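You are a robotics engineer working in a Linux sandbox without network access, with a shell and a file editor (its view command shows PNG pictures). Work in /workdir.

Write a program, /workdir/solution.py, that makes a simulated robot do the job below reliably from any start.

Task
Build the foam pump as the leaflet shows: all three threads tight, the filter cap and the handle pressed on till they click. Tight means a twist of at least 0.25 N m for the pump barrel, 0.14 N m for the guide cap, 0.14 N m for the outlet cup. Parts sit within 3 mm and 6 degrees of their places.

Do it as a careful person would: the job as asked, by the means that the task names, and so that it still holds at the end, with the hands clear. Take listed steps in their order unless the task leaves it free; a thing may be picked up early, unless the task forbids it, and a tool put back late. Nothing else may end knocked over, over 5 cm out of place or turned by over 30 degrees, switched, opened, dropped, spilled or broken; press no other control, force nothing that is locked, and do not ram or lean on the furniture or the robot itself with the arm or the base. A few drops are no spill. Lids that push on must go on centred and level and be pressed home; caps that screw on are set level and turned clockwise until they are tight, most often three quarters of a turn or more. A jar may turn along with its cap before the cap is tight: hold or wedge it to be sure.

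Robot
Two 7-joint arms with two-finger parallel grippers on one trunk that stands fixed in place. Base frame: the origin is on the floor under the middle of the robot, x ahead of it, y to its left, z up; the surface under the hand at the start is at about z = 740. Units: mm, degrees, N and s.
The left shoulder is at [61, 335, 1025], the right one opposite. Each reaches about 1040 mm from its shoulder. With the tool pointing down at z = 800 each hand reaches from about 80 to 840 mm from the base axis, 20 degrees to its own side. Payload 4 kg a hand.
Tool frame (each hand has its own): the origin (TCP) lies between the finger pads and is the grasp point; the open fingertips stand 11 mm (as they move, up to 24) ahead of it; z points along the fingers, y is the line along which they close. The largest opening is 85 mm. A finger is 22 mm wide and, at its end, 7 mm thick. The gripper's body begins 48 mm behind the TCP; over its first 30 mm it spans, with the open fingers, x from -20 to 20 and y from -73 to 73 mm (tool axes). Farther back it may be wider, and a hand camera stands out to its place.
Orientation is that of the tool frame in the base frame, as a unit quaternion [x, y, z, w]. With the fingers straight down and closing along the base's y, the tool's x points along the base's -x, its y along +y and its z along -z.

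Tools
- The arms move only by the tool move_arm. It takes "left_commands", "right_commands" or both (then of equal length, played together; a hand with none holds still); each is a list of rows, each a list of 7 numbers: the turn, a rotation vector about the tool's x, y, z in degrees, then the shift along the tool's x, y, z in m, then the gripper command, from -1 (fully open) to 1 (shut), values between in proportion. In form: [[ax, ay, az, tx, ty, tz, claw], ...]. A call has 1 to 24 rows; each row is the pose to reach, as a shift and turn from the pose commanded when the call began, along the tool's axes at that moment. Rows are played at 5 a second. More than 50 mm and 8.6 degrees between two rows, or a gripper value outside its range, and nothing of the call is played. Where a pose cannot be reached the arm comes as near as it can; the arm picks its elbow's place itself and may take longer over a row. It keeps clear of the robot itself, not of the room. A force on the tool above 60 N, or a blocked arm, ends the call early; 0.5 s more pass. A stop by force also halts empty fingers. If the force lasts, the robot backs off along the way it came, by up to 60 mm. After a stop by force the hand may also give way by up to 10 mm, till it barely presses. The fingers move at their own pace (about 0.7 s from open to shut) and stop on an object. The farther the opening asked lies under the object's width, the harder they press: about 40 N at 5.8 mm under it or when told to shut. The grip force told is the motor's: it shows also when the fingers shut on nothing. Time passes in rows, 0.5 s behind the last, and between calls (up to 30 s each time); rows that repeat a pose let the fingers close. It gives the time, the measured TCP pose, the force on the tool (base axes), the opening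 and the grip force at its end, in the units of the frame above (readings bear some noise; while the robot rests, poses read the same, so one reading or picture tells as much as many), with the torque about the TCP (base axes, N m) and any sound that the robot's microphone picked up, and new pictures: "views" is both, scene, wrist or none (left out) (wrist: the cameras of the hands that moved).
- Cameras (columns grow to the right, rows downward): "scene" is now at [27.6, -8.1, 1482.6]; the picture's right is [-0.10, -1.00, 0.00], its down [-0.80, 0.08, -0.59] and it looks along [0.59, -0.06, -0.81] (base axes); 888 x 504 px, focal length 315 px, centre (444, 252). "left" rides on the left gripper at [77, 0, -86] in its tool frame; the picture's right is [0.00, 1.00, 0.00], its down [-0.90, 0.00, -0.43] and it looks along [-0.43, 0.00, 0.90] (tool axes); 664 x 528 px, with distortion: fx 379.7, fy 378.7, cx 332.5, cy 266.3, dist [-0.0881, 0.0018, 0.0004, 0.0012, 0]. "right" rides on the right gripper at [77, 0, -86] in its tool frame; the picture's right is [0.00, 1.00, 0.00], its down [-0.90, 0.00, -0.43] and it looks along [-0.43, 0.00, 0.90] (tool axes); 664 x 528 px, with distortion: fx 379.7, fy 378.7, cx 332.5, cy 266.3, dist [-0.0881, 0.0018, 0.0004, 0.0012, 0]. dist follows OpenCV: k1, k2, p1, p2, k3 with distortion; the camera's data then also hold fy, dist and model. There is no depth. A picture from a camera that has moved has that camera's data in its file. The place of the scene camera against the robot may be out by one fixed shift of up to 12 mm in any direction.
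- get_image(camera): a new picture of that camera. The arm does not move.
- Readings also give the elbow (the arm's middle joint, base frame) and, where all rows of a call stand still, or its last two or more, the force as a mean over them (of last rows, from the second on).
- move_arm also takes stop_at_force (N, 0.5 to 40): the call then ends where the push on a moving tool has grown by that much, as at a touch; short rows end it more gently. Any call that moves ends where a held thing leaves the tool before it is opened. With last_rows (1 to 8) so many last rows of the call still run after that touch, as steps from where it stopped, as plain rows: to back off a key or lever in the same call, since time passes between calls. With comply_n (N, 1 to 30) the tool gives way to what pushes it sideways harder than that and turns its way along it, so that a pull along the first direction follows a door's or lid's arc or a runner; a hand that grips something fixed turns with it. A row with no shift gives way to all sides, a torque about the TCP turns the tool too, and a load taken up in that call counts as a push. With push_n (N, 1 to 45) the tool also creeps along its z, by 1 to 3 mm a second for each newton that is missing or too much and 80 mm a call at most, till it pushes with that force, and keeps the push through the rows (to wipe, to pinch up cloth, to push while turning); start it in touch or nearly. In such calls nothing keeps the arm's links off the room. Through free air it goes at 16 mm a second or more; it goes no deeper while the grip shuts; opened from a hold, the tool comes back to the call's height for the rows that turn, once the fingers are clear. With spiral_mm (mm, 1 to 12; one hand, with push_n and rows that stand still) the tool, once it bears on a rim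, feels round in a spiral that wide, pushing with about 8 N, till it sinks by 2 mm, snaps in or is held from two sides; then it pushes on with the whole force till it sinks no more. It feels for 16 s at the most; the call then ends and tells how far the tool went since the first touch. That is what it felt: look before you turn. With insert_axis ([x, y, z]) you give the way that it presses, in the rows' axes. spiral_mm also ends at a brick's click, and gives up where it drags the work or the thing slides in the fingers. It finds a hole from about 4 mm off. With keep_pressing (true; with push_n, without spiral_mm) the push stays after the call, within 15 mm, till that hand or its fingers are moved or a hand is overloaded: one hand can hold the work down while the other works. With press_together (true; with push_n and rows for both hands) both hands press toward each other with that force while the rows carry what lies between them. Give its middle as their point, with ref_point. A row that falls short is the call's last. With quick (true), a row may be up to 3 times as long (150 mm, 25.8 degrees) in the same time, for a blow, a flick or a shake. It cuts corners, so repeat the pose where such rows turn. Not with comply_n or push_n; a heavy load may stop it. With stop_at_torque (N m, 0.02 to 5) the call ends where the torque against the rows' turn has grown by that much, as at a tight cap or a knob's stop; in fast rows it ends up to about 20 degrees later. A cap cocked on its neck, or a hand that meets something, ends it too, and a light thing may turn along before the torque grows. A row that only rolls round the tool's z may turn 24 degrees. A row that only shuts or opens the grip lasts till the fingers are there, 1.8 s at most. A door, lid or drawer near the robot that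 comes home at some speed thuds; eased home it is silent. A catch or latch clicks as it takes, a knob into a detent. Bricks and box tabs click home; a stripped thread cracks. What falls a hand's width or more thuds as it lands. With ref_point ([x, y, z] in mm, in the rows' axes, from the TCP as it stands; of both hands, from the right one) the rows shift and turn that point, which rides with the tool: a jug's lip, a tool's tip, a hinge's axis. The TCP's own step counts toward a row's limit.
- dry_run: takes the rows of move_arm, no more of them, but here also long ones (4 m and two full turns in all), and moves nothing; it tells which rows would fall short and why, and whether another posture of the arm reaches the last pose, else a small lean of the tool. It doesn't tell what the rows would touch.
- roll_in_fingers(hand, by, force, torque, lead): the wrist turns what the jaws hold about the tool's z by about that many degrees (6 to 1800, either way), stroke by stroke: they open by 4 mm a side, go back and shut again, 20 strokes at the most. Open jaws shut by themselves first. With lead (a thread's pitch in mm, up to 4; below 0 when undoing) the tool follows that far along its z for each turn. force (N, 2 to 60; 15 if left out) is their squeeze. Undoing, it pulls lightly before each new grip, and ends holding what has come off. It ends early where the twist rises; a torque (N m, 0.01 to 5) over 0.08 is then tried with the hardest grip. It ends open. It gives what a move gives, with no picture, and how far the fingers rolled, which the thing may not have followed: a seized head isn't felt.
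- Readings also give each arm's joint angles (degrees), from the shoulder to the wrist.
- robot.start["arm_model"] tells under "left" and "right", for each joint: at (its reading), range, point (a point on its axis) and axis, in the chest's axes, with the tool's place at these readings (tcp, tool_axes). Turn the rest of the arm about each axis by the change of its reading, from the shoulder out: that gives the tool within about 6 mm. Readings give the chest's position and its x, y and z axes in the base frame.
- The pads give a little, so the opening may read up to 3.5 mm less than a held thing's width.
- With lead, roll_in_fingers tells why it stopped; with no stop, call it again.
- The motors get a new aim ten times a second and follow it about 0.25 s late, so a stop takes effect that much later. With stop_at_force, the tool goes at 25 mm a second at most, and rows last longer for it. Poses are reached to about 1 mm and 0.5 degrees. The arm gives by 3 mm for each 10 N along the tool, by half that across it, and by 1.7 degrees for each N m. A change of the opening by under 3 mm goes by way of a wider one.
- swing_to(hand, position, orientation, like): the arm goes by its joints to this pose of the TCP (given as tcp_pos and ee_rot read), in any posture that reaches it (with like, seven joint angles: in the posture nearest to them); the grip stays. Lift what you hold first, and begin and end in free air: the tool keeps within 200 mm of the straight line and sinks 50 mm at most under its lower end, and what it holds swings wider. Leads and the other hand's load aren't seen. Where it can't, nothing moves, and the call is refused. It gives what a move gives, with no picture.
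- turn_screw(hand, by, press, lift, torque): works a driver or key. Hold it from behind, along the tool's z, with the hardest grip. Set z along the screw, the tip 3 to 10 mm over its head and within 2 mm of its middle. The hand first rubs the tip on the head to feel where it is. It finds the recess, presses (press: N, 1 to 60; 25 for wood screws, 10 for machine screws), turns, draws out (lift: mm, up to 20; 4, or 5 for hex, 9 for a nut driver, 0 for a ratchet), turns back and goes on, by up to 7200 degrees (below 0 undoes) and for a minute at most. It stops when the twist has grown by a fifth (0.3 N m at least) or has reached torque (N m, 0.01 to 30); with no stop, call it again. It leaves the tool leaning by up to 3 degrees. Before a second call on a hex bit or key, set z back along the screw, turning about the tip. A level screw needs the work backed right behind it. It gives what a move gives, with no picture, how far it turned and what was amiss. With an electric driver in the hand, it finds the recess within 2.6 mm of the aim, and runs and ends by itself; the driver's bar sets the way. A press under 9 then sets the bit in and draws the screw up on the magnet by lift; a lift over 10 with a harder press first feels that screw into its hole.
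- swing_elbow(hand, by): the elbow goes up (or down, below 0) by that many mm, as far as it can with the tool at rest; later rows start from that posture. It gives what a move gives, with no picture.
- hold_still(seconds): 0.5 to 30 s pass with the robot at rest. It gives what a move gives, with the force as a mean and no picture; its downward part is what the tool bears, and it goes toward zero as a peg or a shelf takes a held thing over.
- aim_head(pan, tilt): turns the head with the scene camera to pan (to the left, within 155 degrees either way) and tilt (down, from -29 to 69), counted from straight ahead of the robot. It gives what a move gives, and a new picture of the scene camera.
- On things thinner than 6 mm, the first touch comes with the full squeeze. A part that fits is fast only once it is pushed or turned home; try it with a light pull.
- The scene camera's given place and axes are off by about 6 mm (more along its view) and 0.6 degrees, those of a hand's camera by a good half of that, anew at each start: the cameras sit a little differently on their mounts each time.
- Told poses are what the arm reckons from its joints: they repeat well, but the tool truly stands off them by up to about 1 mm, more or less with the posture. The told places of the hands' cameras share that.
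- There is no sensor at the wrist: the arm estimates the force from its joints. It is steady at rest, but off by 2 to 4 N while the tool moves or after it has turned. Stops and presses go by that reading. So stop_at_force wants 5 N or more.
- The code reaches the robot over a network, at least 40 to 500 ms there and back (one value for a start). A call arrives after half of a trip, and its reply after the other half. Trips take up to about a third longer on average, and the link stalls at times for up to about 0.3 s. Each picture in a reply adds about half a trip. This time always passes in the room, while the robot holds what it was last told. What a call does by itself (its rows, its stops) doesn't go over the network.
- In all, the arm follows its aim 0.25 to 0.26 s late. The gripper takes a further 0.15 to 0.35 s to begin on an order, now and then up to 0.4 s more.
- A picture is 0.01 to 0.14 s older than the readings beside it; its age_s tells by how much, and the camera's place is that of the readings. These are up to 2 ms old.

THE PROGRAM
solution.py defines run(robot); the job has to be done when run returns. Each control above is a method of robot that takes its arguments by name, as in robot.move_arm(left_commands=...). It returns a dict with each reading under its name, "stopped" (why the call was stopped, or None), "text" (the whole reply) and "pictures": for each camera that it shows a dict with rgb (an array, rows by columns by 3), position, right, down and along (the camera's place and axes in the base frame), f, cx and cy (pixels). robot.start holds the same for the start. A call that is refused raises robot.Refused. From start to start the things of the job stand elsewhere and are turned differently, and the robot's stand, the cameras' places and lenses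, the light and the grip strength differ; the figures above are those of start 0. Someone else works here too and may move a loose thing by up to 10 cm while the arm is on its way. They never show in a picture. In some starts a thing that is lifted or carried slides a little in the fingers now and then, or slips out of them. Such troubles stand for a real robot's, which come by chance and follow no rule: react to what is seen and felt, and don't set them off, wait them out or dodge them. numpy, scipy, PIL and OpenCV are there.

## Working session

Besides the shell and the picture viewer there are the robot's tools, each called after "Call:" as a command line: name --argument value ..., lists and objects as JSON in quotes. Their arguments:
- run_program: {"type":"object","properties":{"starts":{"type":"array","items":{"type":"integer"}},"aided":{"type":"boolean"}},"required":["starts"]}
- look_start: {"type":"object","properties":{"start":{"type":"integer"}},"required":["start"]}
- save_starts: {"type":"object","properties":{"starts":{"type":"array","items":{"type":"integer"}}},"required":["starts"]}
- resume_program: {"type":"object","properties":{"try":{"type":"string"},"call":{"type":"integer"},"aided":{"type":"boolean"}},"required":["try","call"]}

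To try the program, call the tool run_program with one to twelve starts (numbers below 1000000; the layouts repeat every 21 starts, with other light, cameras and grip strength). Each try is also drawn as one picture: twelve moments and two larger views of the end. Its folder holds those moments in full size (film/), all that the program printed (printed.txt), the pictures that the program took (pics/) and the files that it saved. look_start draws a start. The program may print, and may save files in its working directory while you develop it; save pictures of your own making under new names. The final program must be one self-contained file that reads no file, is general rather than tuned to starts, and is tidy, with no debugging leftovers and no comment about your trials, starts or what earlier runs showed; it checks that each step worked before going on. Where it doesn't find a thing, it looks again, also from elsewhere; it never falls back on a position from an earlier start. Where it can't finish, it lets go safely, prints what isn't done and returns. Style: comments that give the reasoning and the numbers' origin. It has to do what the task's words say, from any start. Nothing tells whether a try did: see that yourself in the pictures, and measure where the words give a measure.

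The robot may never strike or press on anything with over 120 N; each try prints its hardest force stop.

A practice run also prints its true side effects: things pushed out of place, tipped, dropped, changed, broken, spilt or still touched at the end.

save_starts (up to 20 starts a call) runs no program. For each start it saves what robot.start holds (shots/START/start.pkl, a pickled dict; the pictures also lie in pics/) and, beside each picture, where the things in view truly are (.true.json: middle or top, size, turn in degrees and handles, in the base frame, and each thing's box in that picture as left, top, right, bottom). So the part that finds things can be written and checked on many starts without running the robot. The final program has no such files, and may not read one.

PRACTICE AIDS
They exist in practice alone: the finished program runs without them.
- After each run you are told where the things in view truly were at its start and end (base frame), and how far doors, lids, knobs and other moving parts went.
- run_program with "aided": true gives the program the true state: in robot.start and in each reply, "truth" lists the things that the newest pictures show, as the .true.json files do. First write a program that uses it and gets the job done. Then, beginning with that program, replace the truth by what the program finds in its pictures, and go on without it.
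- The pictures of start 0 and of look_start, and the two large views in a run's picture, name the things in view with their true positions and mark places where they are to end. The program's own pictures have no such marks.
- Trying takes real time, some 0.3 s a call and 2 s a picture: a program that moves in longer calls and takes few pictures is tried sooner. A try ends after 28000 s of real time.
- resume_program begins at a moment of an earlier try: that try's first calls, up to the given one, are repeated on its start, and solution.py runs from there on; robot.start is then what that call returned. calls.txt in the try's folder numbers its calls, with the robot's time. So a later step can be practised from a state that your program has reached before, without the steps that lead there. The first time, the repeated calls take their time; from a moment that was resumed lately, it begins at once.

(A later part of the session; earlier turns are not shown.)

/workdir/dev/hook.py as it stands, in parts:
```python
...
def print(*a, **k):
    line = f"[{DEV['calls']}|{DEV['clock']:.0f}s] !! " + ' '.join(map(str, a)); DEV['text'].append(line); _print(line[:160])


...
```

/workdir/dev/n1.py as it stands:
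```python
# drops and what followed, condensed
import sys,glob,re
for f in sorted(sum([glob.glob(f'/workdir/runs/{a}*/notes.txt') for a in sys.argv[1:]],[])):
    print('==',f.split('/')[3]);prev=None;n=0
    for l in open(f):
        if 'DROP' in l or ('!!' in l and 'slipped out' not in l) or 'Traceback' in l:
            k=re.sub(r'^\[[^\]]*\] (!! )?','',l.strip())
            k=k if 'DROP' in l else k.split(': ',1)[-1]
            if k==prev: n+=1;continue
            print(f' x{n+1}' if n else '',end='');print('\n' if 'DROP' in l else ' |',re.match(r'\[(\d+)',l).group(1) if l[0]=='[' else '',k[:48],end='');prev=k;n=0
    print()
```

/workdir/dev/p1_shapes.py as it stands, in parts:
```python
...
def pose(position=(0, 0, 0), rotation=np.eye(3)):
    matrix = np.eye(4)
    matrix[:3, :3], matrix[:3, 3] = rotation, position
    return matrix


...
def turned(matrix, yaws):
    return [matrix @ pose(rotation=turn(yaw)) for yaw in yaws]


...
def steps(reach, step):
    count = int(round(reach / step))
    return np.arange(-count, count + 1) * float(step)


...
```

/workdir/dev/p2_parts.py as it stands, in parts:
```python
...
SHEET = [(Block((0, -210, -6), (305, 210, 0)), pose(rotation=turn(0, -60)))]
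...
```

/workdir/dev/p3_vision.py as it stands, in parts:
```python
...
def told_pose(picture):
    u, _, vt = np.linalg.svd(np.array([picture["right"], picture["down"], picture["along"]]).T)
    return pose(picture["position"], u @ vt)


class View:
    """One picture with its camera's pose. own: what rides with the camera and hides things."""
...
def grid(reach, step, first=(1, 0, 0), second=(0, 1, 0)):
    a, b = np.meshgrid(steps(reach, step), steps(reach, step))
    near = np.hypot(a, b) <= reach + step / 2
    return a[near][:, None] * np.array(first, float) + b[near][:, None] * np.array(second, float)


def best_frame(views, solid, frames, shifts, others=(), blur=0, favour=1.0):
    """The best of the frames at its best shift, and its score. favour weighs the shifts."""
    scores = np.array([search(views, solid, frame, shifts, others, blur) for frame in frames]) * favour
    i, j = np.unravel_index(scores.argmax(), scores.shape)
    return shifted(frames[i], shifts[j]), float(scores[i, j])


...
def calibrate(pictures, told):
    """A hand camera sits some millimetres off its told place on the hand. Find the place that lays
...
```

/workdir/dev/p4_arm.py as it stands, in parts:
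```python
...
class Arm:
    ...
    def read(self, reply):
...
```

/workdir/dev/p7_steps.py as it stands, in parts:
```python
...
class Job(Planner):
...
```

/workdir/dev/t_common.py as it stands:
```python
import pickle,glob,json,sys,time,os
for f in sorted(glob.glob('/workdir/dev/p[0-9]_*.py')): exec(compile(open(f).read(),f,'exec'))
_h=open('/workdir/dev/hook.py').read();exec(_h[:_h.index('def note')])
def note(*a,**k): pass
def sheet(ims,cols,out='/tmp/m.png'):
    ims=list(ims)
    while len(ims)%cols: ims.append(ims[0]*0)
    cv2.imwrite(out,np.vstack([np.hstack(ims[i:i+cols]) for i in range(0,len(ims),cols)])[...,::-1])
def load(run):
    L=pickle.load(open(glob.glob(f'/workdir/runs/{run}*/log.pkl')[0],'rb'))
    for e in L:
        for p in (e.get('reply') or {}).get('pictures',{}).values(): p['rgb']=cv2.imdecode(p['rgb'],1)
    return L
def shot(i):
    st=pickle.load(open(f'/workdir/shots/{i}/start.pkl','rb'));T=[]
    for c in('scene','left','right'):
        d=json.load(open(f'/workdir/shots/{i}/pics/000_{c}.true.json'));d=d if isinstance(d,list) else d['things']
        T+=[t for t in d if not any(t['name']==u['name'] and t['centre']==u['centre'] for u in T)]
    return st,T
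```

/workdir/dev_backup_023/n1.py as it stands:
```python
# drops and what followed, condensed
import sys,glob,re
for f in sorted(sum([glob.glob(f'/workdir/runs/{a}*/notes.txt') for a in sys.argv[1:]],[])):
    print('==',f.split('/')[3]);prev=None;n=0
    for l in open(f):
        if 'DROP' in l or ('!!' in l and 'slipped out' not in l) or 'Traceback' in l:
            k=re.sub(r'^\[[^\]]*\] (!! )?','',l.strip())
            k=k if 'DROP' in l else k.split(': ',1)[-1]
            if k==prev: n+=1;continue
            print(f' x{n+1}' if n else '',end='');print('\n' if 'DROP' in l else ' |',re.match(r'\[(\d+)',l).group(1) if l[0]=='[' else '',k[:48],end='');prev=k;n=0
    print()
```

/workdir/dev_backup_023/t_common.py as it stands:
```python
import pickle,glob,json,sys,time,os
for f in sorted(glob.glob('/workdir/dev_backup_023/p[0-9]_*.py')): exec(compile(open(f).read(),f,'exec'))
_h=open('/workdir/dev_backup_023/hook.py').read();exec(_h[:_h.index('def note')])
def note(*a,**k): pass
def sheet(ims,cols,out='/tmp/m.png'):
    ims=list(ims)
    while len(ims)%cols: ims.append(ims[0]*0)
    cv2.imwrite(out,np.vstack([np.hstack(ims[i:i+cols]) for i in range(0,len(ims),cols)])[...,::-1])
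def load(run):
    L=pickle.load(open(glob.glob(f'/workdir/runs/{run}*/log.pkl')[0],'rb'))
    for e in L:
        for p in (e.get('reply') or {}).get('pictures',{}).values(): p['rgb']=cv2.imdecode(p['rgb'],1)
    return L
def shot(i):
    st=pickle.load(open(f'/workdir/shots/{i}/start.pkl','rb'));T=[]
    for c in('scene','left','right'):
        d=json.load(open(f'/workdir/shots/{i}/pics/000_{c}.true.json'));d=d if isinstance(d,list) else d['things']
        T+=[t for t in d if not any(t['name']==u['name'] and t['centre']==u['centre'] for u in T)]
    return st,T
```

Call:
run_program --starts '[80,81,82,83,84,85,86,87,88,89,90,91]' --aided true

```text
start 80: the program did not end by itself; ended at 34 s after 15 calls; force stops 0; side effects: none; picture: runs/024_start80/film.png
truly, at the start (base frame, mm): marble middle [438.0, 319.0, 748.0], turned 83.0 degrees; valve cage middle [456.0, 250.0, 750.0], turned 123.0 degrees; marble middle [480.0, -64.0, 748.0], turned -126.0 degrees; valve cage middle [788.0, 71.0, 750.0], turned 158.0 degrees; barrel seal middle [548.0, 332.0, 760.0], turned -60.0 degrees; piston middle [737.0, 262.0, 803.0], turned 117.0 degrees; rubber buffer middle [718.0, 6.0, 745.0], turned -129.0 degrees; air filter middle [646.0, -119.0, 753.0], turned 39.0 degrees; pump barrel middle [773.0, 189.0, 792.0], turned -89.0 degrees; guide cap middle [580.0, -176.0, 751.0], turned 91.0 degrees; pump handle middle [343.0, -291.0, 753.0], turned 46.0 degrees; outlet cup middle [455.0, 141.0, 763.0], turned 170.0 degrees; filter cap middle [651.0, -379.0, 755.0], turned 5.0 degrees; parts board middle [574.0, 288.0, 749.0], turned -60.0 degrees; foam pump base middle [605.0, 50.0, 763.0], turned -90.0 degrees
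truly, at the end (base frame, mm): marble middle [438.0, 319.0, 748.0], turned 83.0 degrees; valve cage middle [456.0, 250.0, 750.0], turned 123.0 degrees; marble middle [480.0, -64.0, 748.0], turned -126.0 degrees; valve cage middle [788.0, 71.0, 750.0], turned 158.0 degrees; barrel seal middle [548.0, 332.0, 760.0], turned -60.0 degrees; piston middle [737.0, 262.0, 803.0], turned 117.0 degrees; rubber buffer middle [718.0, 6.0, 745.0], turned -129.0 degrees; air filter middle [646.0, -119.0, 753.0], turned 39.0 degrees; pump barrel middle [773.0, 189.0, 792.0], turned -89.0 degrees; guide cap middle [580.0, -176.0, 751.0], turned 91.0 degrees; pump handle middle [343.0, -291.0, 753.0], turned 46.0 degrees; outlet cup middle [455.0, 141.0, 763.0], turned 170.0 degrees; filter cap middle [651.0, -379.0, 755.0], turned 5.0 degrees; foam pump base middle [605.0, 50.0, 763.0], turned -90.0 degrees; parts board middle [574.0, 288.0, 749.0], turned -60.0 degrees; leaflet middle [940.0, -2.0, 873.0], turned -92.0 degrees

start 81: the program ran to its end; ended at 1788 s after 448 calls; force stops 0; side effects: none; picture: runs/024_start81/film.png
truly, at the start (base frame, mm): marble middle [639.0, 133.0, 748.0], turned 135.0 degrees; valve cage middle [642.0, 191.0, 750.0], turned -29.0 degrees; marble middle [494.0, 30.0, 748.0], turned 56.0 degrees; valve cage middle [541.0, 369.0, 750.0], turned -76.0 degrees; barrel seal middle [403.0, 218.0, 760.0], turned -58.0 degrees; piston middle [679.0, 346.0, 803.0], turned 20.0 degrees; rubber buffer middle [515.0, -200.0, 745.0], turned -1.0 degrees; air filter middle [341.0, -297.0, 753.0], turned 8.0 degrees; pump barrel middle [714.0, -40.0, 792.0], turned -177.0 degrees; guide cap middle [554.0, -266.0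, 751.0], turned -5.0 degrees; pump handle middle [730.0, -195.0, 753.0], turned -20.0 degrees; outlet cup middle [398.0, -374.0, 763.0], turned 52.0 degrees; filter cap middle [739.0, -537.0, 755.0], turned 68.0 degrees; parts board middle [430.0, 175.0, 749.0], turned -58.0 degrees; foam pump base middle [605.0, -50.0, 763.0], turned -90.0 degrees
truly, at the end (base frame, mm): valve cage middle [605.0, -128.0, 789.0], turned -29.0 degrees; marble middle [605.0, -128.0, 785.0], turned 59.0 degrees; barrel seal middle [604.0, -50.0, 769.0], turned -58.0 degrees; piston middle [605.0, -50.0, 859.0], turned 20.0 degrees; rubber buffer middle [605.0, -50.0, 893.0], turned -1.0 degrees; air filter middle [605.0, 28.0, 770.0], turned 6.0 degrees; pump barrel middle [605.0, -50.0, 824.0], turned 7.0 degrees; guide cap middle [605.0, -50.0, 876.0], turned 43.0 degrees; pump handle middle [605.0, -50.0, 921.0], turned -19.0 degrees; outlet cup middle [605.0, -128.0, 797.0], turned -98.0 degrees; filter cap middle [605.0, 28.0, 773.0], turned 63.0 degrees
[448|1787s] !! The pump is built.
cpu 235

start 82: the program ran to its end; ended at 1814 s after 462 calls; force stops 0; side effects: none; picture: runs/024_start82/film.png
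truly, at the start (base frame, mm): marble middle [683.0, 270.0, 748.0], turned 27.0 degrees; valve cage middle [697.0, 368.0, 750.0], turned -99.0 degrees; marble middle [487.0, 106.0, 748.0], turned 57.0 degrees; valve cage middle [726.0, 308.0, 750.0], turned -23.0 degrees; barrel seal middle [616.0, 245.0, 760.0], turned -89.0 degrees; piston middle [799.0, -54.0, 803.0], turned -131.0 degrees; rubber buffer middle [592.0, -290.0, 745.0], turned 42.0 degrees; air filter middle [551.0, -68.0, 753.0], turned 114.0 degrees; pump barrel middle [729.0, 165.0, 792.0], turned 85.0 degrees; guide cap middle [799.0, -179.0, 751.0], turned 157.0 degrees; pump handle middle [799.0, -296.0, 753.0], turned 70.0 degrees; outlet cup middle [526.0, -148.0, 763.0], turned -16.0 degrees; parts board middle [617.0, 194.0, 749.0], turned -89.0 degrees; foam pump base middle [655.0, -50.0, 763.0], turned -90.0 degrees
truly, at the end (base frame, mm): marble middle [655.0, -128.0, 785.0], turned 1.0 degrees; valve cage middle [656.0, -50.0, 788.0], turned -99.0 degrees; barrel seal middle [616.0, 245.0, 760.0], turned -89.0 degrees; piston middle [799.0, -54.0, 803.0], turned -131.0 degrees; rubber buffer middle [592.0, -290.0, 745.0], turned 42.0 degrees; air filter middle [551.0, -68.0, 753.0], turned 114.0 degrees; pump barrel middle [729.0, 165.0, 792.0], turned 85.0 degrees; guide cap middle [799.0, -179.0, 751.0], turned 157.0 degrees; pump handle middle [799.0, -296.0, 753.0], turned 70.0 degrees; outlet cup middle [526.0, -148.0, 763.0], turned -16.0 degrees; filter cap middle [753.0, -505.0, 755.0], turned 95.0 degrees; parts board middle [617.0, 194.0, 749.0], turned -89.0 degrees
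[461|1812s] !! Given up: the valve cage could not be fitted.
[462|1814s] !! Not fitted: valve cage, air filter, barrel seal, filter cap, outlet cup, pump barrel, piston, guide cap, rubber buffer, pump handle
cpu 294

start 83: the program ran to its end; ended at 1626 s after 417 calls; force stops 0; side effects: none; picture: runs/024_start83/film.png
truly, at the start (base frame, mm): marble middle [517.0, 85.0, 748.0], turned 99.0 degrees; valve cage middle [880.0, 282.0, 750.0], turned -104.0 degrees; marble middle [789.0, 341.0, 748.0], turned -147.0 degrees; valve cage middle [548.0, 240.0, 750.0], turned 101.0 degrees; barrel seal middle [683.0, 332.0, 760.0], turned -102.0 degrees; piston middle [833.0, 215.0, 803.0], turned -15.0 degrees; rubber buffer middle [529.0, -84.0, 745.0], turned -11.0 degrees; air filter middle [458.0, -120.0, 753.0], turned -118.0 degrees; pump barrel middle [700.0, 463.0, 792.0], turned -74.0 degrees; guide cap middle [772.0, -70.0, 751.0], turned -165.0 degrees; pump handle middle [588.0, -274.0, 753.0], turned -54.0 degrees; outlet cup middle [461.0, -436.0, 763.0], turned 45.0 degrees; filter cap middle [734.0, -231.0, 755.0], turned -30.0 degrees; parts board middle [673.0, 282.0, 749.0], turned -102.0 degrees; foam pump base middle [655.0, 50.0, 763.0], turned -90.0 degrees
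truly, at the end (base frame, mm): valve cage middle [655.0, -28.0, 789.0], turned -105.0 degrees; marble middle [654.0, -28.0, 785.0], turned -133.0 degrees; barrel seal middle [654.0, 50.0, 769.0], turned -102.0 degrees; rubber buffer middle [655.0, 50.0, 893.0], turned -12.0 degrees; air filter middle [655.0, 128.0, 770.0], turned -104.0 degrees; pump barrel middle [655.0, 50.0, 824.0], turned -149.0 degrees; guide cap middle [655.0, 50.0, 876.0], turned -166.0 degrees; pump handle middle [655.0, 50.0, 921.0], turned -6.0 degrees; outlet cup middle [654.0, -28.0, 797.0], turned 45.0 degrees; filter cap middle [655.0, 128.0, 773.0], turned -8.0 degrees
[417|1626s] !! The pump is built.
cpu 203

start 84: the program ran to its end; ended at 1510 s after 434 calls; force stops 0; side effects: none; picture: runs/024_start84/film.png
truly, at the start (base frame, mm): marble middle [767.0, 69.0, 748.0], turned 15.0 degrees; valve cage middle [381.0, 59.0, 750.0], turned -19.0 degrees; marble middle [622.0, 176.0, 748.0], turned 131.0 degrees; valve cage middle [688.0, 437.0, 750.0], turned 89.0 degrees; barrel seal middle [530.0, 314.0, 760.0], turned -79.0 degrees; piston middle [717.0, 302.0, 803.0], turned -171.0 degrees; rubber buffer middle [759.0, -189.0, 745.0], turned 134.0 degrees; air filter middle [670.0, -203.0, 753.0], turned -135.0 degrees; pump barrel middle [801.0, 389.0, 792.0], turned -133.0 degrees; guide cap middle [663.0, -435.0, 751.0], turned 148.0 degrees; pump handle middle [817.0, -278.0, 753.0], turned -179.0 degrees; outlet cup middle [726.0, -62.0, 763.0], turned 117.0 degrees; filter cap middle [591.0, -258.0, 755.0], turned 94.0 degrees; foam pump base middle [605.0, 0.0, 763.0], turned -90.0 degrees; parts board middle [540.0, 264.0,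 749.0], turned -79.0 degrees
truly, at the end (base frame, mm): marble middle [605.0, -78.0, 785.0], turned -140.0 degrees; valve cage middle [605.0, -78.0, 789.0], turned 98.0 degrees; barrel seal middle [605.0, 0.0, 769.0], turned -78.0 degrees; rubber buffer middle [605.0, 0.0, 893.0], turned 133.0 degrees; air filter middle [605.0, 78.0, 770.0], turned -133.0 degrees; pump barrel middle [605.0, 0.0, 824.0], turned -146.0 degrees; guide cap middle [605.0, 0.0, 876.0], turned 145.0 degrees; pump handle middle [605.0, 1.0, 921.0], turned -180.0 degrees; outlet cup middle [605.0, -78.0, 797.0], turned 119.0 degrees; filter cap middle [605.0, 78.0, 773.0], turned 94.0 degrees
[434|1510s] !! The pump is built.
cpu 131

start 85: the program ran to its end; ended at 1227 s after 373 calls; force stops 0; side effects: none; picture: runs/024_start85/film.png
truly, at the start (base frame, mm): marble middle [732.0, 160.0, 748.0], turned -14.0 degrees; valve cage middle [678.0, 336.0, 750.0], turned -87.0 degrees; marble middle [467.0, 120.0, 748.0], turned -123.0 degrees; valve cage middle [389.0, 203.0, 750.0], turned 147.0 degrees; barrel seal middle [530.0, 295.0, 760.0], turned -81.0 degrees; piston middle [827.0, 263.0, 803.0], turned -45.0 degrees; rubber buffer middle [368.0, -346.0, 745.0], turned 59.0 degrees; air filter middle [608.0, -328.0, 753.0], turned -177.0 degrees; pump barrel middle [649.0, 194.0, 792.0], turned 98.0 degrees; guide cap middle [571.0, -211.0, 751.0], turned 125.0 degrees; pump handle middle [762.0, -369.0, 753.0], turned -14.0 degrees; outlet cup middle [678.0, -233.0, 763.0], turned 120.0 degrees; filter cap middle [751.0, -61.0, 755.0], turned -56.0 degrees; parts board middle [538.0, 244.0, 749.0], turned -81.0 degrees; foam pump base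 middle [605.0, 0.0, 763.0], turned -90.0 degrees
truly, at the end (base frame, mm): marble middle [605.0, -78.0, 785.0], turned -52.0 degrees; valve cage middle [605.0, -79.0, 789.0], turned -87.0 degrees; barrel seal middle [605.0, -1.0, 769.0], turned -80.0 degrees; piston middle [605.0, 0.0, 859.0], turned -60.0 degrees; rubber buffer middle [605.0, 0.0, 893.0], turned 59.0 degrees; air filter middle [606.0, 77.0, 770.0], turned -158.0 degrees; pump barrel middle [605.0, 0.0, 824.0], turned 87.0 degrees; guide cap middle [605.0, 0.0, 876.0], turned 128.0 degrees; pump handle middle [605.0, 0.0, 921.0], turned -13.0 degrees; outlet cup middle [605.0, -78.0, 797.0], turned 122.0 degrees; filter cap middle [605.0, 78.0, 773.0], turned -57.0 degrees
[373|1227s] !! The pump is built.
cpu 102

start 86: the program did not end by itself; ended at 51 s after 21 calls; force stops 0; side effects: none; picture: runs/024_start86/film.png
truly, at the start (base frame, mm): marble middle [799.0, 130.0, 748.0], turned -165.0 degrees; valve cage middle [727.0, -41.0, 750.0], turned -118.0 degrees; marble middle [739.0, 26.0, 748.0], turned 131.0 degrees; valve cage middle [737.0, 305.0, 750.0], turned -37.0 degrees; barrel seal middle [444.0, 218.0, 760.0], turned -93.0 degrees; piston middle [722.0, 95.0, 803.0], turned -97.0 degrees; rubber buffer middle [573.0, -388.0, 745.0], turned -21.0 degrees; air filter middle [778.0, -181.0, 753.0], turned 31.0 degrees; pump barrel middle [729.0, 200.0, 792.0], turned -26.0 degrees; guide cap middle [435.0, -72.0, 751.0], turned 176.0 degrees; pump handle middle [435.0, -511.0, 753.0], turned 22.0 degrees; outlet cup middle [526.0, -284.0, 763.0], turned -178.0 degrees; filter cap middle [668.0, -314.0, 755.0], turned -40.0 degrees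; parts board middle [441.0, 167.0, 749.0], turned -93.0 degrees; foam pump base middle [605.0, -100.0, 763.0], turned -90.0 degrees
truly, at the end (base frame, mm): marble middle [799.0, 130.0, 748.0], turned -165.0 degrees; valve cage middle [727.0, -41.0, 750.0], turned -118.0 degrees; marble middle [739.0, 26.0, 748.0], turned 131.0 degrees; valve cage middle [737.0, 305.0, 750.0], turned -37.0 degrees; barrel seal middle [444.0, 218.0, 760.0], turned -93.0 degrees; piston middle [722.0, 95.0, 803.0], turned -97.0 degrees; rubber buffer middle [573.0, -388.0, 745.0], turned -21.0 degrees; air filter middle [778.0, -181.0, 753.0], turned 31.0 degrees; pump barrel middle [729.0, 200.0, 792.0], turned -26.0 degrees; guide cap middle [435.0, -72.0, 751.0], turned 176.0 degrees; pump handle middle [435.0, -511.0, 753.0], turned 22.0 degrees; outlet cup middle [526.0, -284.0, 763.0], turned -178.0 degrees; filter cap middle [668.0, -314.0, 755.0], turned -40.0 degrees; foam pump base middle [605.0, -100.0, 763.0], turned -90.0 degrees; parts board middle [441.0, 167.0, 749.0], turned -93.0 degrees; leaflet middle [940.0, -124.0, 873.0], turned -86.0 degrees

start 87: the program ran to its end; ended at 1598 s after 477 calls; force stops 0; side effects: none; picture: runs/024_start87/film.png
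truly, at the start (base frame, mm): marble middle [461.0, 66.0, 748.0], turned -80.0 degrees; valve cage middle [435.0, 134.0, 750.0], turned 118.0 degrees; marble middle [663.0, 129.0, 748.0], turned -20.0 degrees; valve cage middle [436.0, 275.0, 750.0], turned 116.0 degrees; barrel seal middle [559.0, 230.0, 760.0], turned -89.0 degrees; piston middle [724.0, 290.0, 803.0], turned -127.0 degrees; rubber buffer middle [590.0, -349.0, 745.0], turned -25.0 degrees; air filter middle [622.0, -244.0, 753.0], turned 13.0 degrees; pump barrel middle [884.0, 210.0, 792.0], turned -101.0 degrees; guide cap middle [705.0, -274.0, 751.0], turned -70.0 degrees; pump handle middle [473.0, -318.0, 753.0], turned 105.0 degrees; outlet cup middle [504.0, -193.0, 763.0], turned -41.0 degrees; filter cap middle [735.0, -146.0, 755.0], turned 97.0 degrees; parts board middle [560.0, 179.0, 749.0], turned -89.0 degrees; foam pump base middle [605.0, -50.0, 763.0], turned -90.0 degrees
truly, at the end (base frame, mm): valve cage middle [605.0, -128.0, 789.0], turned 118.0 degrees; marble middle [605.0, -128.0, 785.0], turned -3.0 degrees; barrel seal middle [606.0, -50.0, 769.0], turned -94.0 degrees; piston middle [605.0, -50.0, 859.0], turned -117.0 degrees; rubber buffer middle [605.0, -50.0, 893.0], turned 45.0 degrees; air filter middle [604.0, 28.0, 770.0], turned 13.0 degrees; pump barrel middle [605.0, -50.0, 824.0], turned -113.0 degrees; guide cap middle [605.0, -50.0, 876.0], turned -75.0 degrees; pump handle middle [605.0, -49.0, 921.0], turned 104.0 degrees; outlet cup middle [605.0, -128.0, 797.0], turned -40.0 degrees; filter cap middle [605.0, 28.0, 773.0], turned 98.0 degrees
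[477|1598s] !! The pump is built.
cpu 156

start 88: the program ran to its end; ended at 1714 s after 460 calls; force stops 0; side effects: none; picture: runs/024_start88/film.png
truly, at the start (base frame, mm): marble middle [507.0, -45.0, 748.0], turned -128.0 degrees; valve cage middle [509.0, -102.0, 750.0], turned -121.0 degrees; marble middle [525.0, 352.0, 748.0], turned 164.0 degrees; valve cage middle [743.0, -100.0, 750.0], turned 52.0 degrees; barrel seal middle [483.0, 265.0, 760.0], turned -62.0 degrees; piston middle [742.0, 320.0, 803.0], turned -2.0 degrees; rubber buffer middle [605.0, -428.0, 745.0], turned -6.0 degrees; air filter middle [491.0, -229.0, 753.0], turned -144.0 degrees; pump barrel middle [638.0, 208.0, 792.0], turned 22.0 degrees; guide cap middle [335.0, -365.0, 751.0], turned 151.0 degrees; pump handle middle [409.0, -135.0, 753.0], turned 170.0 degrees; outlet cup middle [568.0, -319.0, 763.0], turned -176.0 degrees; filter cap middle [678.0, -250.0, 755.0], turned 81.0 degrees; foam pump base middle [605.0, -50.0, 763.0], turned -90.0 degrees; parts board middle [507.0, 220.0, 749.0], turned -62.0 degrees
truly, at the end (base frame, mm): marble middle [606.0, -129.0, 785.0], turned -44.0 degrees; valve cage middle [606.0, -130.0, 789.0], turned 52.0 degrees; barrel seal middle [605.0, -51.0, 769.0], turned -61.0 degrees; piston middle [604.0, -51.0, 859.0], turned -3.0 degrees; rubber buffer middle [604.0, -51.0, 893.0], turned -23.0 degrees; air filter middle [603.0, 27.0, 770.0], turned -143.0 degrees; pump barrel middle [604.0, -51.0, 824.0], turned -30.0 degrees; guide cap middle [604.0, -51.0, 876.0], turned 152.0 degrees; pump handle middle [604.0, -51.0, 921.0], turned 169.0 degrees; outlet cup middle [606.0, -129.0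, 797.0], turned -173.0 degrees; filter cap middle [603.0, 27.0, 773.0], turned 82.0 degrees
[460|1713s] !! The pump is built.
cpu 185

start 89: the program ran to its end; ended at 1731 s after 461 calls; force stops 0; side effects: none; picture: runs/024_start89/film.png
truly, at the start (base frame, mm): marble middle [734.0, 221.0, 748.0], turned 3.0 degrees; valve cage middle [733.0, 71.0, 750.0], turned 124.0 degrees; marble middle [475.0, 436.0, 748.0], turned 98.0 degrees; valve cage middle [736.0, 329.0, 750.0], turned -36.0 degrees; barrel seal middle [570.0, 380.0, 760.0], turned -97.0 degrees; piston middle [367.0, 153.0, 803.0], turned 48.0 degrees; rubber buffer middle [677.0, -308.0, 745.0], turned 32.0 degrees; air filter middle [752.0, -168.0, 753.0], turned 74.0 degrees; pump barrel middle [647.0, 540.0, 792.0], turned -1.0 degrees; guide cap middle [455.0, 47.0, 751.0], turned 123.0 degrees; pump handle middle [551.0, -174.0, 753.0], turned 124.0 degrees; outlet cup middle [676.0, -175.0, 763.0], turned -39.0 degrees; filter cap middle [696.0, -94.0, 755.0], turned -119.0 degrees; parts board middle [563.0, 329.0, 749.0], turned -97.0 degrees; foam pump base middle [605.0, 100.0, 763.0], turned -90.0 degrees
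truly, at the end (base frame, mm): marble middle [605.0, 22.0, 785.0], turned 3.0 degrees; valve cage middle [606.0, 23.0, 789.0], turned -40.0 degrees; barrel seal middle [605.0, 100.0, 769.0], turned -98.0 degrees; rubber buffer middle [605.0, 100.0, 893.0], turned 47.0 degrees; air filter middle [604.0, 178.0, 770.0], turned 102.0 degrees; pump barrel middle [605.0, 100.0, 824.0], turned -11.0 degrees; guide cap middle [605.0, 100.0, 876.0], turned 123.0 degrees; pump handle middle [605.0, 100.0, 921.0], turned -31.0 degrees; outlet cup middle [605.0, 22.0, 797.0], turned -38.0 degrees; filter cap middle [605.0, 178.0, 772.0], turned -121.0 degrees; parts board middle [563.0, 329.0, 749.0], turned -97.0 degrees
[461|1731s] !! The pump is built.
cpu 220

start 90: the program ran to its end; ended at 1582 s after 607 calls; force stops 0; side effects: none; picture: runs/024_start90/film.png
truly, at the start (base frame, mm): marble middle [458.0, 159.0, 748.0], turned 13.0 degrees; valve cage middle [708.0, 245.0, 750.0], turned -136.0 degrees; marble middle [466.0, -77.0, 748.0], turned 175.0 degrees; valve cage middle [414.0, 13.0, 750.0], turned 37.0 degrees; barrel seal middle [565.0, 249.0, 760.0], turned -85.0 degrees; piston middle [546.0, 391.0, 803.0], turned -120.0 degrees; rubber buffer middle [611.0, -237.0, 745.0], turned 13.0 degrees; air filter middle [408.0, -167.0, 753.0], turned -117.0 degrees; pump barrel middle [715.0, 69.0, 792.0], turned -60.0 degrees; guide cap middle [487.0, 3.0, 751.0], turned 122.0 degrees; pump handle middle [705.0, -172.0, 753.0], turned 7.0 degrees; outlet cup middle [589.0, -476.0, 763.0], turned -101.0 degrees; filter cap middle [726.0, -48.0, 755.0], turned 77.0 degrees; parts board middle [570.0, 198.0, 749.0], turned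 -85.0 degrees; foam pump base middle [605.0, -50.0, 763.0], turned -90.0 degrees
truly, at the end (base frame, mm): 
[599|1559s] !! Given up: the filter cap could not be fitted.
[607|1582s] !! Not fitted: filter cap, outlet cup, pump barrel, piston, guide cap, rubber buffer, pump handle
cpu 184

start 91: the program ran to its end; ended at 1424 s after 414 calls; force stops 0; side effects: none; picture: runs/024_start91/film.png
truly, at the start (base frame, mm): marble middle [534.0, 131.0, 748.0], turned 7.0 degrees; valve cage middle [669.0, 142.0, 750.0], turned -106.0 degrees; marble middle [661.0, 363.0, 748.0], turned 118.0 degrees; valve cage middle [476.0, -23.0, 750.0], turned -152.0 degrees; barrel seal middle [443.0, 257.0, 760.0], turned -65.0 degrees; piston middle [751.0, 57.0, 803.0], turned 73.0 degrees; rubber buffer middle [505.0, -395.0, 745.0], turned 99.0 degrees; air filter middle [886.0, -335.0, 753.0], turned 27.0 degrees; pump barrel middle [599.0, 260.0, 792.0], turned 31.0 degrees; guide cap middle [766.0, -269.0, 751.0], turned -161.0 degrees; pump handle middle [493.0, -314.0, 753.0], turned 125.0 degrees; outlet cup middle [583.0, -519.0, 763.0], turned -28.0 degrees; filter cap middle [659.0, -335.0, 755.0], turned 154.0 degrees; parts board middle [465.0, 210.0, 749.0], turned -65.0 degrees; foam pump base middle [655.0, -50.0, 763.0], turned -90.0 degrees
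truly, at the end (base frame, mm): valve cage middle [655.0, -127.0, 789.0], turned -135.0 degrees; barrel seal middle [655.0, -50.0, 769.0], turned -97.0 degrees; piston middle [655.0, -50.0, 859.0], turned 43.0 degrees; rubber buffer middle [655.0, -49.0, 893.0], turned 100.0 degrees; air filter middle [655.0, 28.0, 770.0], turned 12.0 degrees; pump barrel middle [655.0, -50.0, 824.0], turned 22.0 degrees; guide cap middle [655.0, -50.0, 876.0], turned -163.0 degrees; pump handle middle [655.0, -50.0, 921.0], turned -149.0 degrees; outlet cup middle [655.0, -128.0, 797.0], turned -26.0 degrees; filter cap middle [655.0, 29.0, 773.0], turned 167.0 degrees
[414|1424s] !! The pump is built.
cpu 136
```

```bash
cd /workdir/runs; ls 024_start80 024_start86; cat 024_start80/printed.txt | tail -5; cat 024_start86/printed.txt | tail; tail -4 024_start80/calls.txt 024_start86/calls.txt | cut -c1-200; python3 ../dev/n1.py 024 | cut -c1-330; free -m; cat /sys/fs/cgroup/memory.max /sys/fs/cgroup/memory.peak /sys/fs/cgroup/memory.events 2>/dev/null
```

```text
024_start80:
calls.txt
film
film.png
pics
printed.txt
solution.py

024_start86:
calls.txt
film
film.png
pics
printed.txt
solution.py
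== 024_start81

 134 DROP filter cap at [698.2, -323.2, 805.1] | 145 it is not where it was
 185 DROP outlet cup at [640.0, -148.0, 841.6] | 193 it does not sit in its seat
 249 DROP pump barrel at [644.7, -73.5, 902.6] | 257 it does not sit in its seat | 354 it does not go in
 372 DROP guide cap at [612.7, -142.6, 900.8] | 448 The pump is built.
== 024_start82

 80 DROP valve cage at [704.4, 99.8, 878.9] | 164 the left arm did not get there: out of reach | 173 the fingers did not close on it | 273 it is nowhere on the table | 282 it does not sit in its seat | 364 the left arm did not get there: out of reach | 368 it is not where it was | 408 the left arm did not get there: out of reach
== 024_start83

 90 DROP air filter at [551.7, -10.6, 812.1]
 176 DROP outlet cup at [560.5, -269.8, 810.1]
 223 DROP pump barrel at [694.9, 73.5, 900.2] | 231 it does not sit in its seat
 383 DROP pump handle at [622.1, -169.4, 845.1] | 417 The pump is built.
== 024_start84

 23 DROP marble at [623.3, 135.4, 806.7]
 56 DROP marble at [628.0, -72.2, 826.9] | 65 it does not sit in its seat | 114 the fingers did not close on it
 348 DROP pump handle at [651.4, -35.5, 965.2] | 357 it does not sit in its seat | 434 The pump is built.
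== 024_start85

 45 DROP marble at [693.3, 75.3, 807.4]
 109 DROP air filter at [627.3, -69.6, 847.0]
 147 DROP barrel seal at [646.9, 24.1, 827.8] | 154 its seat feels empty | 338 it does not go in | 373 The pump is built.
== 024_start87

 24 DROP marble at [612.1, -26.5, 824.5] | 33 it does not sit in its seat
 132 DROP barrel seal at [620.0, 52.8, 818.6]
 278 DROP piston at [642.8, -11.4, 1003.1] | 287 it does not sit in its seat
 390 DROP rubber buffer at [625.1, -120.6, 935.6] | 477 The pump is built.
== 024_start88

 43 DROP marble at [629.6, -142.5, 825.6] | 49 its seat feels empty | 63 no hand can get at it where it seems to be x7
 296 DROP pump barrel at [643.3, 51.4, 898.0] | 426 it does not go in | 460 The pump is built.
== 024_start89

 72 DROP valve cage at [631.2, 37.5, 839.8] | 80 it does not sit in its seat
 232 DROP pump barrel at [642.9, 304.4, 876.8]
 326 DROP rubber buffer at [630.9, 90.1, 961.6] | 335 it does not sit in its seat | 344 no hand can get at it where it seems to be
 380 DROP pump handle at [605.6, -0.5, 897.0] | 461 The pump is built.
== 024_start90

 136 DROP filter cap at [640.9, 6.9, 834.8] | 145 it does not sit in its seat | 185 it does not go in x6 | 212 it is put down for a new grip | 231 it does not go in x6 | 262 it is put down for a new grip | 280 it does not go in x6 | 305 it is put down for a new grip | 325 it does not go in x6 | 357 it is put down for a new grip 
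== 024_start91

 64 DROP valve cage at [588.6, -46.4, 819.5] | 72 it does not sit in its seat
 157 DROP barrel seal at [654.8, 22.6, 822.8]
 375 DROP pump handle at [656.9, -114.2, 943.2] | 383 it does not sit in its seat | 414 The pump is built.
               total        used        free      shared  buff/cache   available
Mem:            3984         357        3024          13         838        3627
Swap:              0           0           0tail: option used in invalid context -- 4
```

```bash
cd /workdir/runs; for s in 80 86; do tail -n 3 024_start$s/calls.txt | cut -c1-220; wc -c 024_start$s/printed.txt; done; dmesg 2>/dev/null | tail -5; grep -n "" 024_start81/calls.txt | sed -n '14,24p' | cut -c1-150; cd ../dev; cat > /tmp/q.py <<'E'
exec(open('/workdir/dev/t_common.py').read())
import resource
def mem(t): print(t,resource.getrusage(0).ru_maxrss//1024,'MB')
mem('start');st=shot(0)[0];r=type('R',(),dict(start=st));j=Job(r);a=j.arms[0]
calibrate([st['pictures']['left']]*3,a.camera);mem('calibrate')
p=st['pictures']['scene'];scene=View(p,told_pose(p))
best_frame([scene], SHEET, turned(pose((850, 0, 740)), steps(24, 4)), grid(300, 7), blur=2);mem('leaflet')
E
python3 /tmp/q.py
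```

```text
13 21.3 s aim_head
14 33.7 s move_arm
15 34.4 s move_arm
0 024_start80/printed.txt
19 44.3 s move_arm
20 50.3 s move_arm
21 51.2 s move_arm
0 024_start86/printed.txt
14:14 40.5 s move_arm
15:15 41.7 s move_arm
16:16 46.5 s move_arm
17:17 51.9 s move_arm
18:18 53.3 s move_arm
19:19 58.3 s move_arm
20:20 59.9 s move_arm
21:21 61.6 s move_arm
22:22 63.8 s move_arm
23:23 66.0 s move_arm
24:24 66.8 s get_image
start 83 MB
calibrate 387 MB
leaflet 387 MB
```

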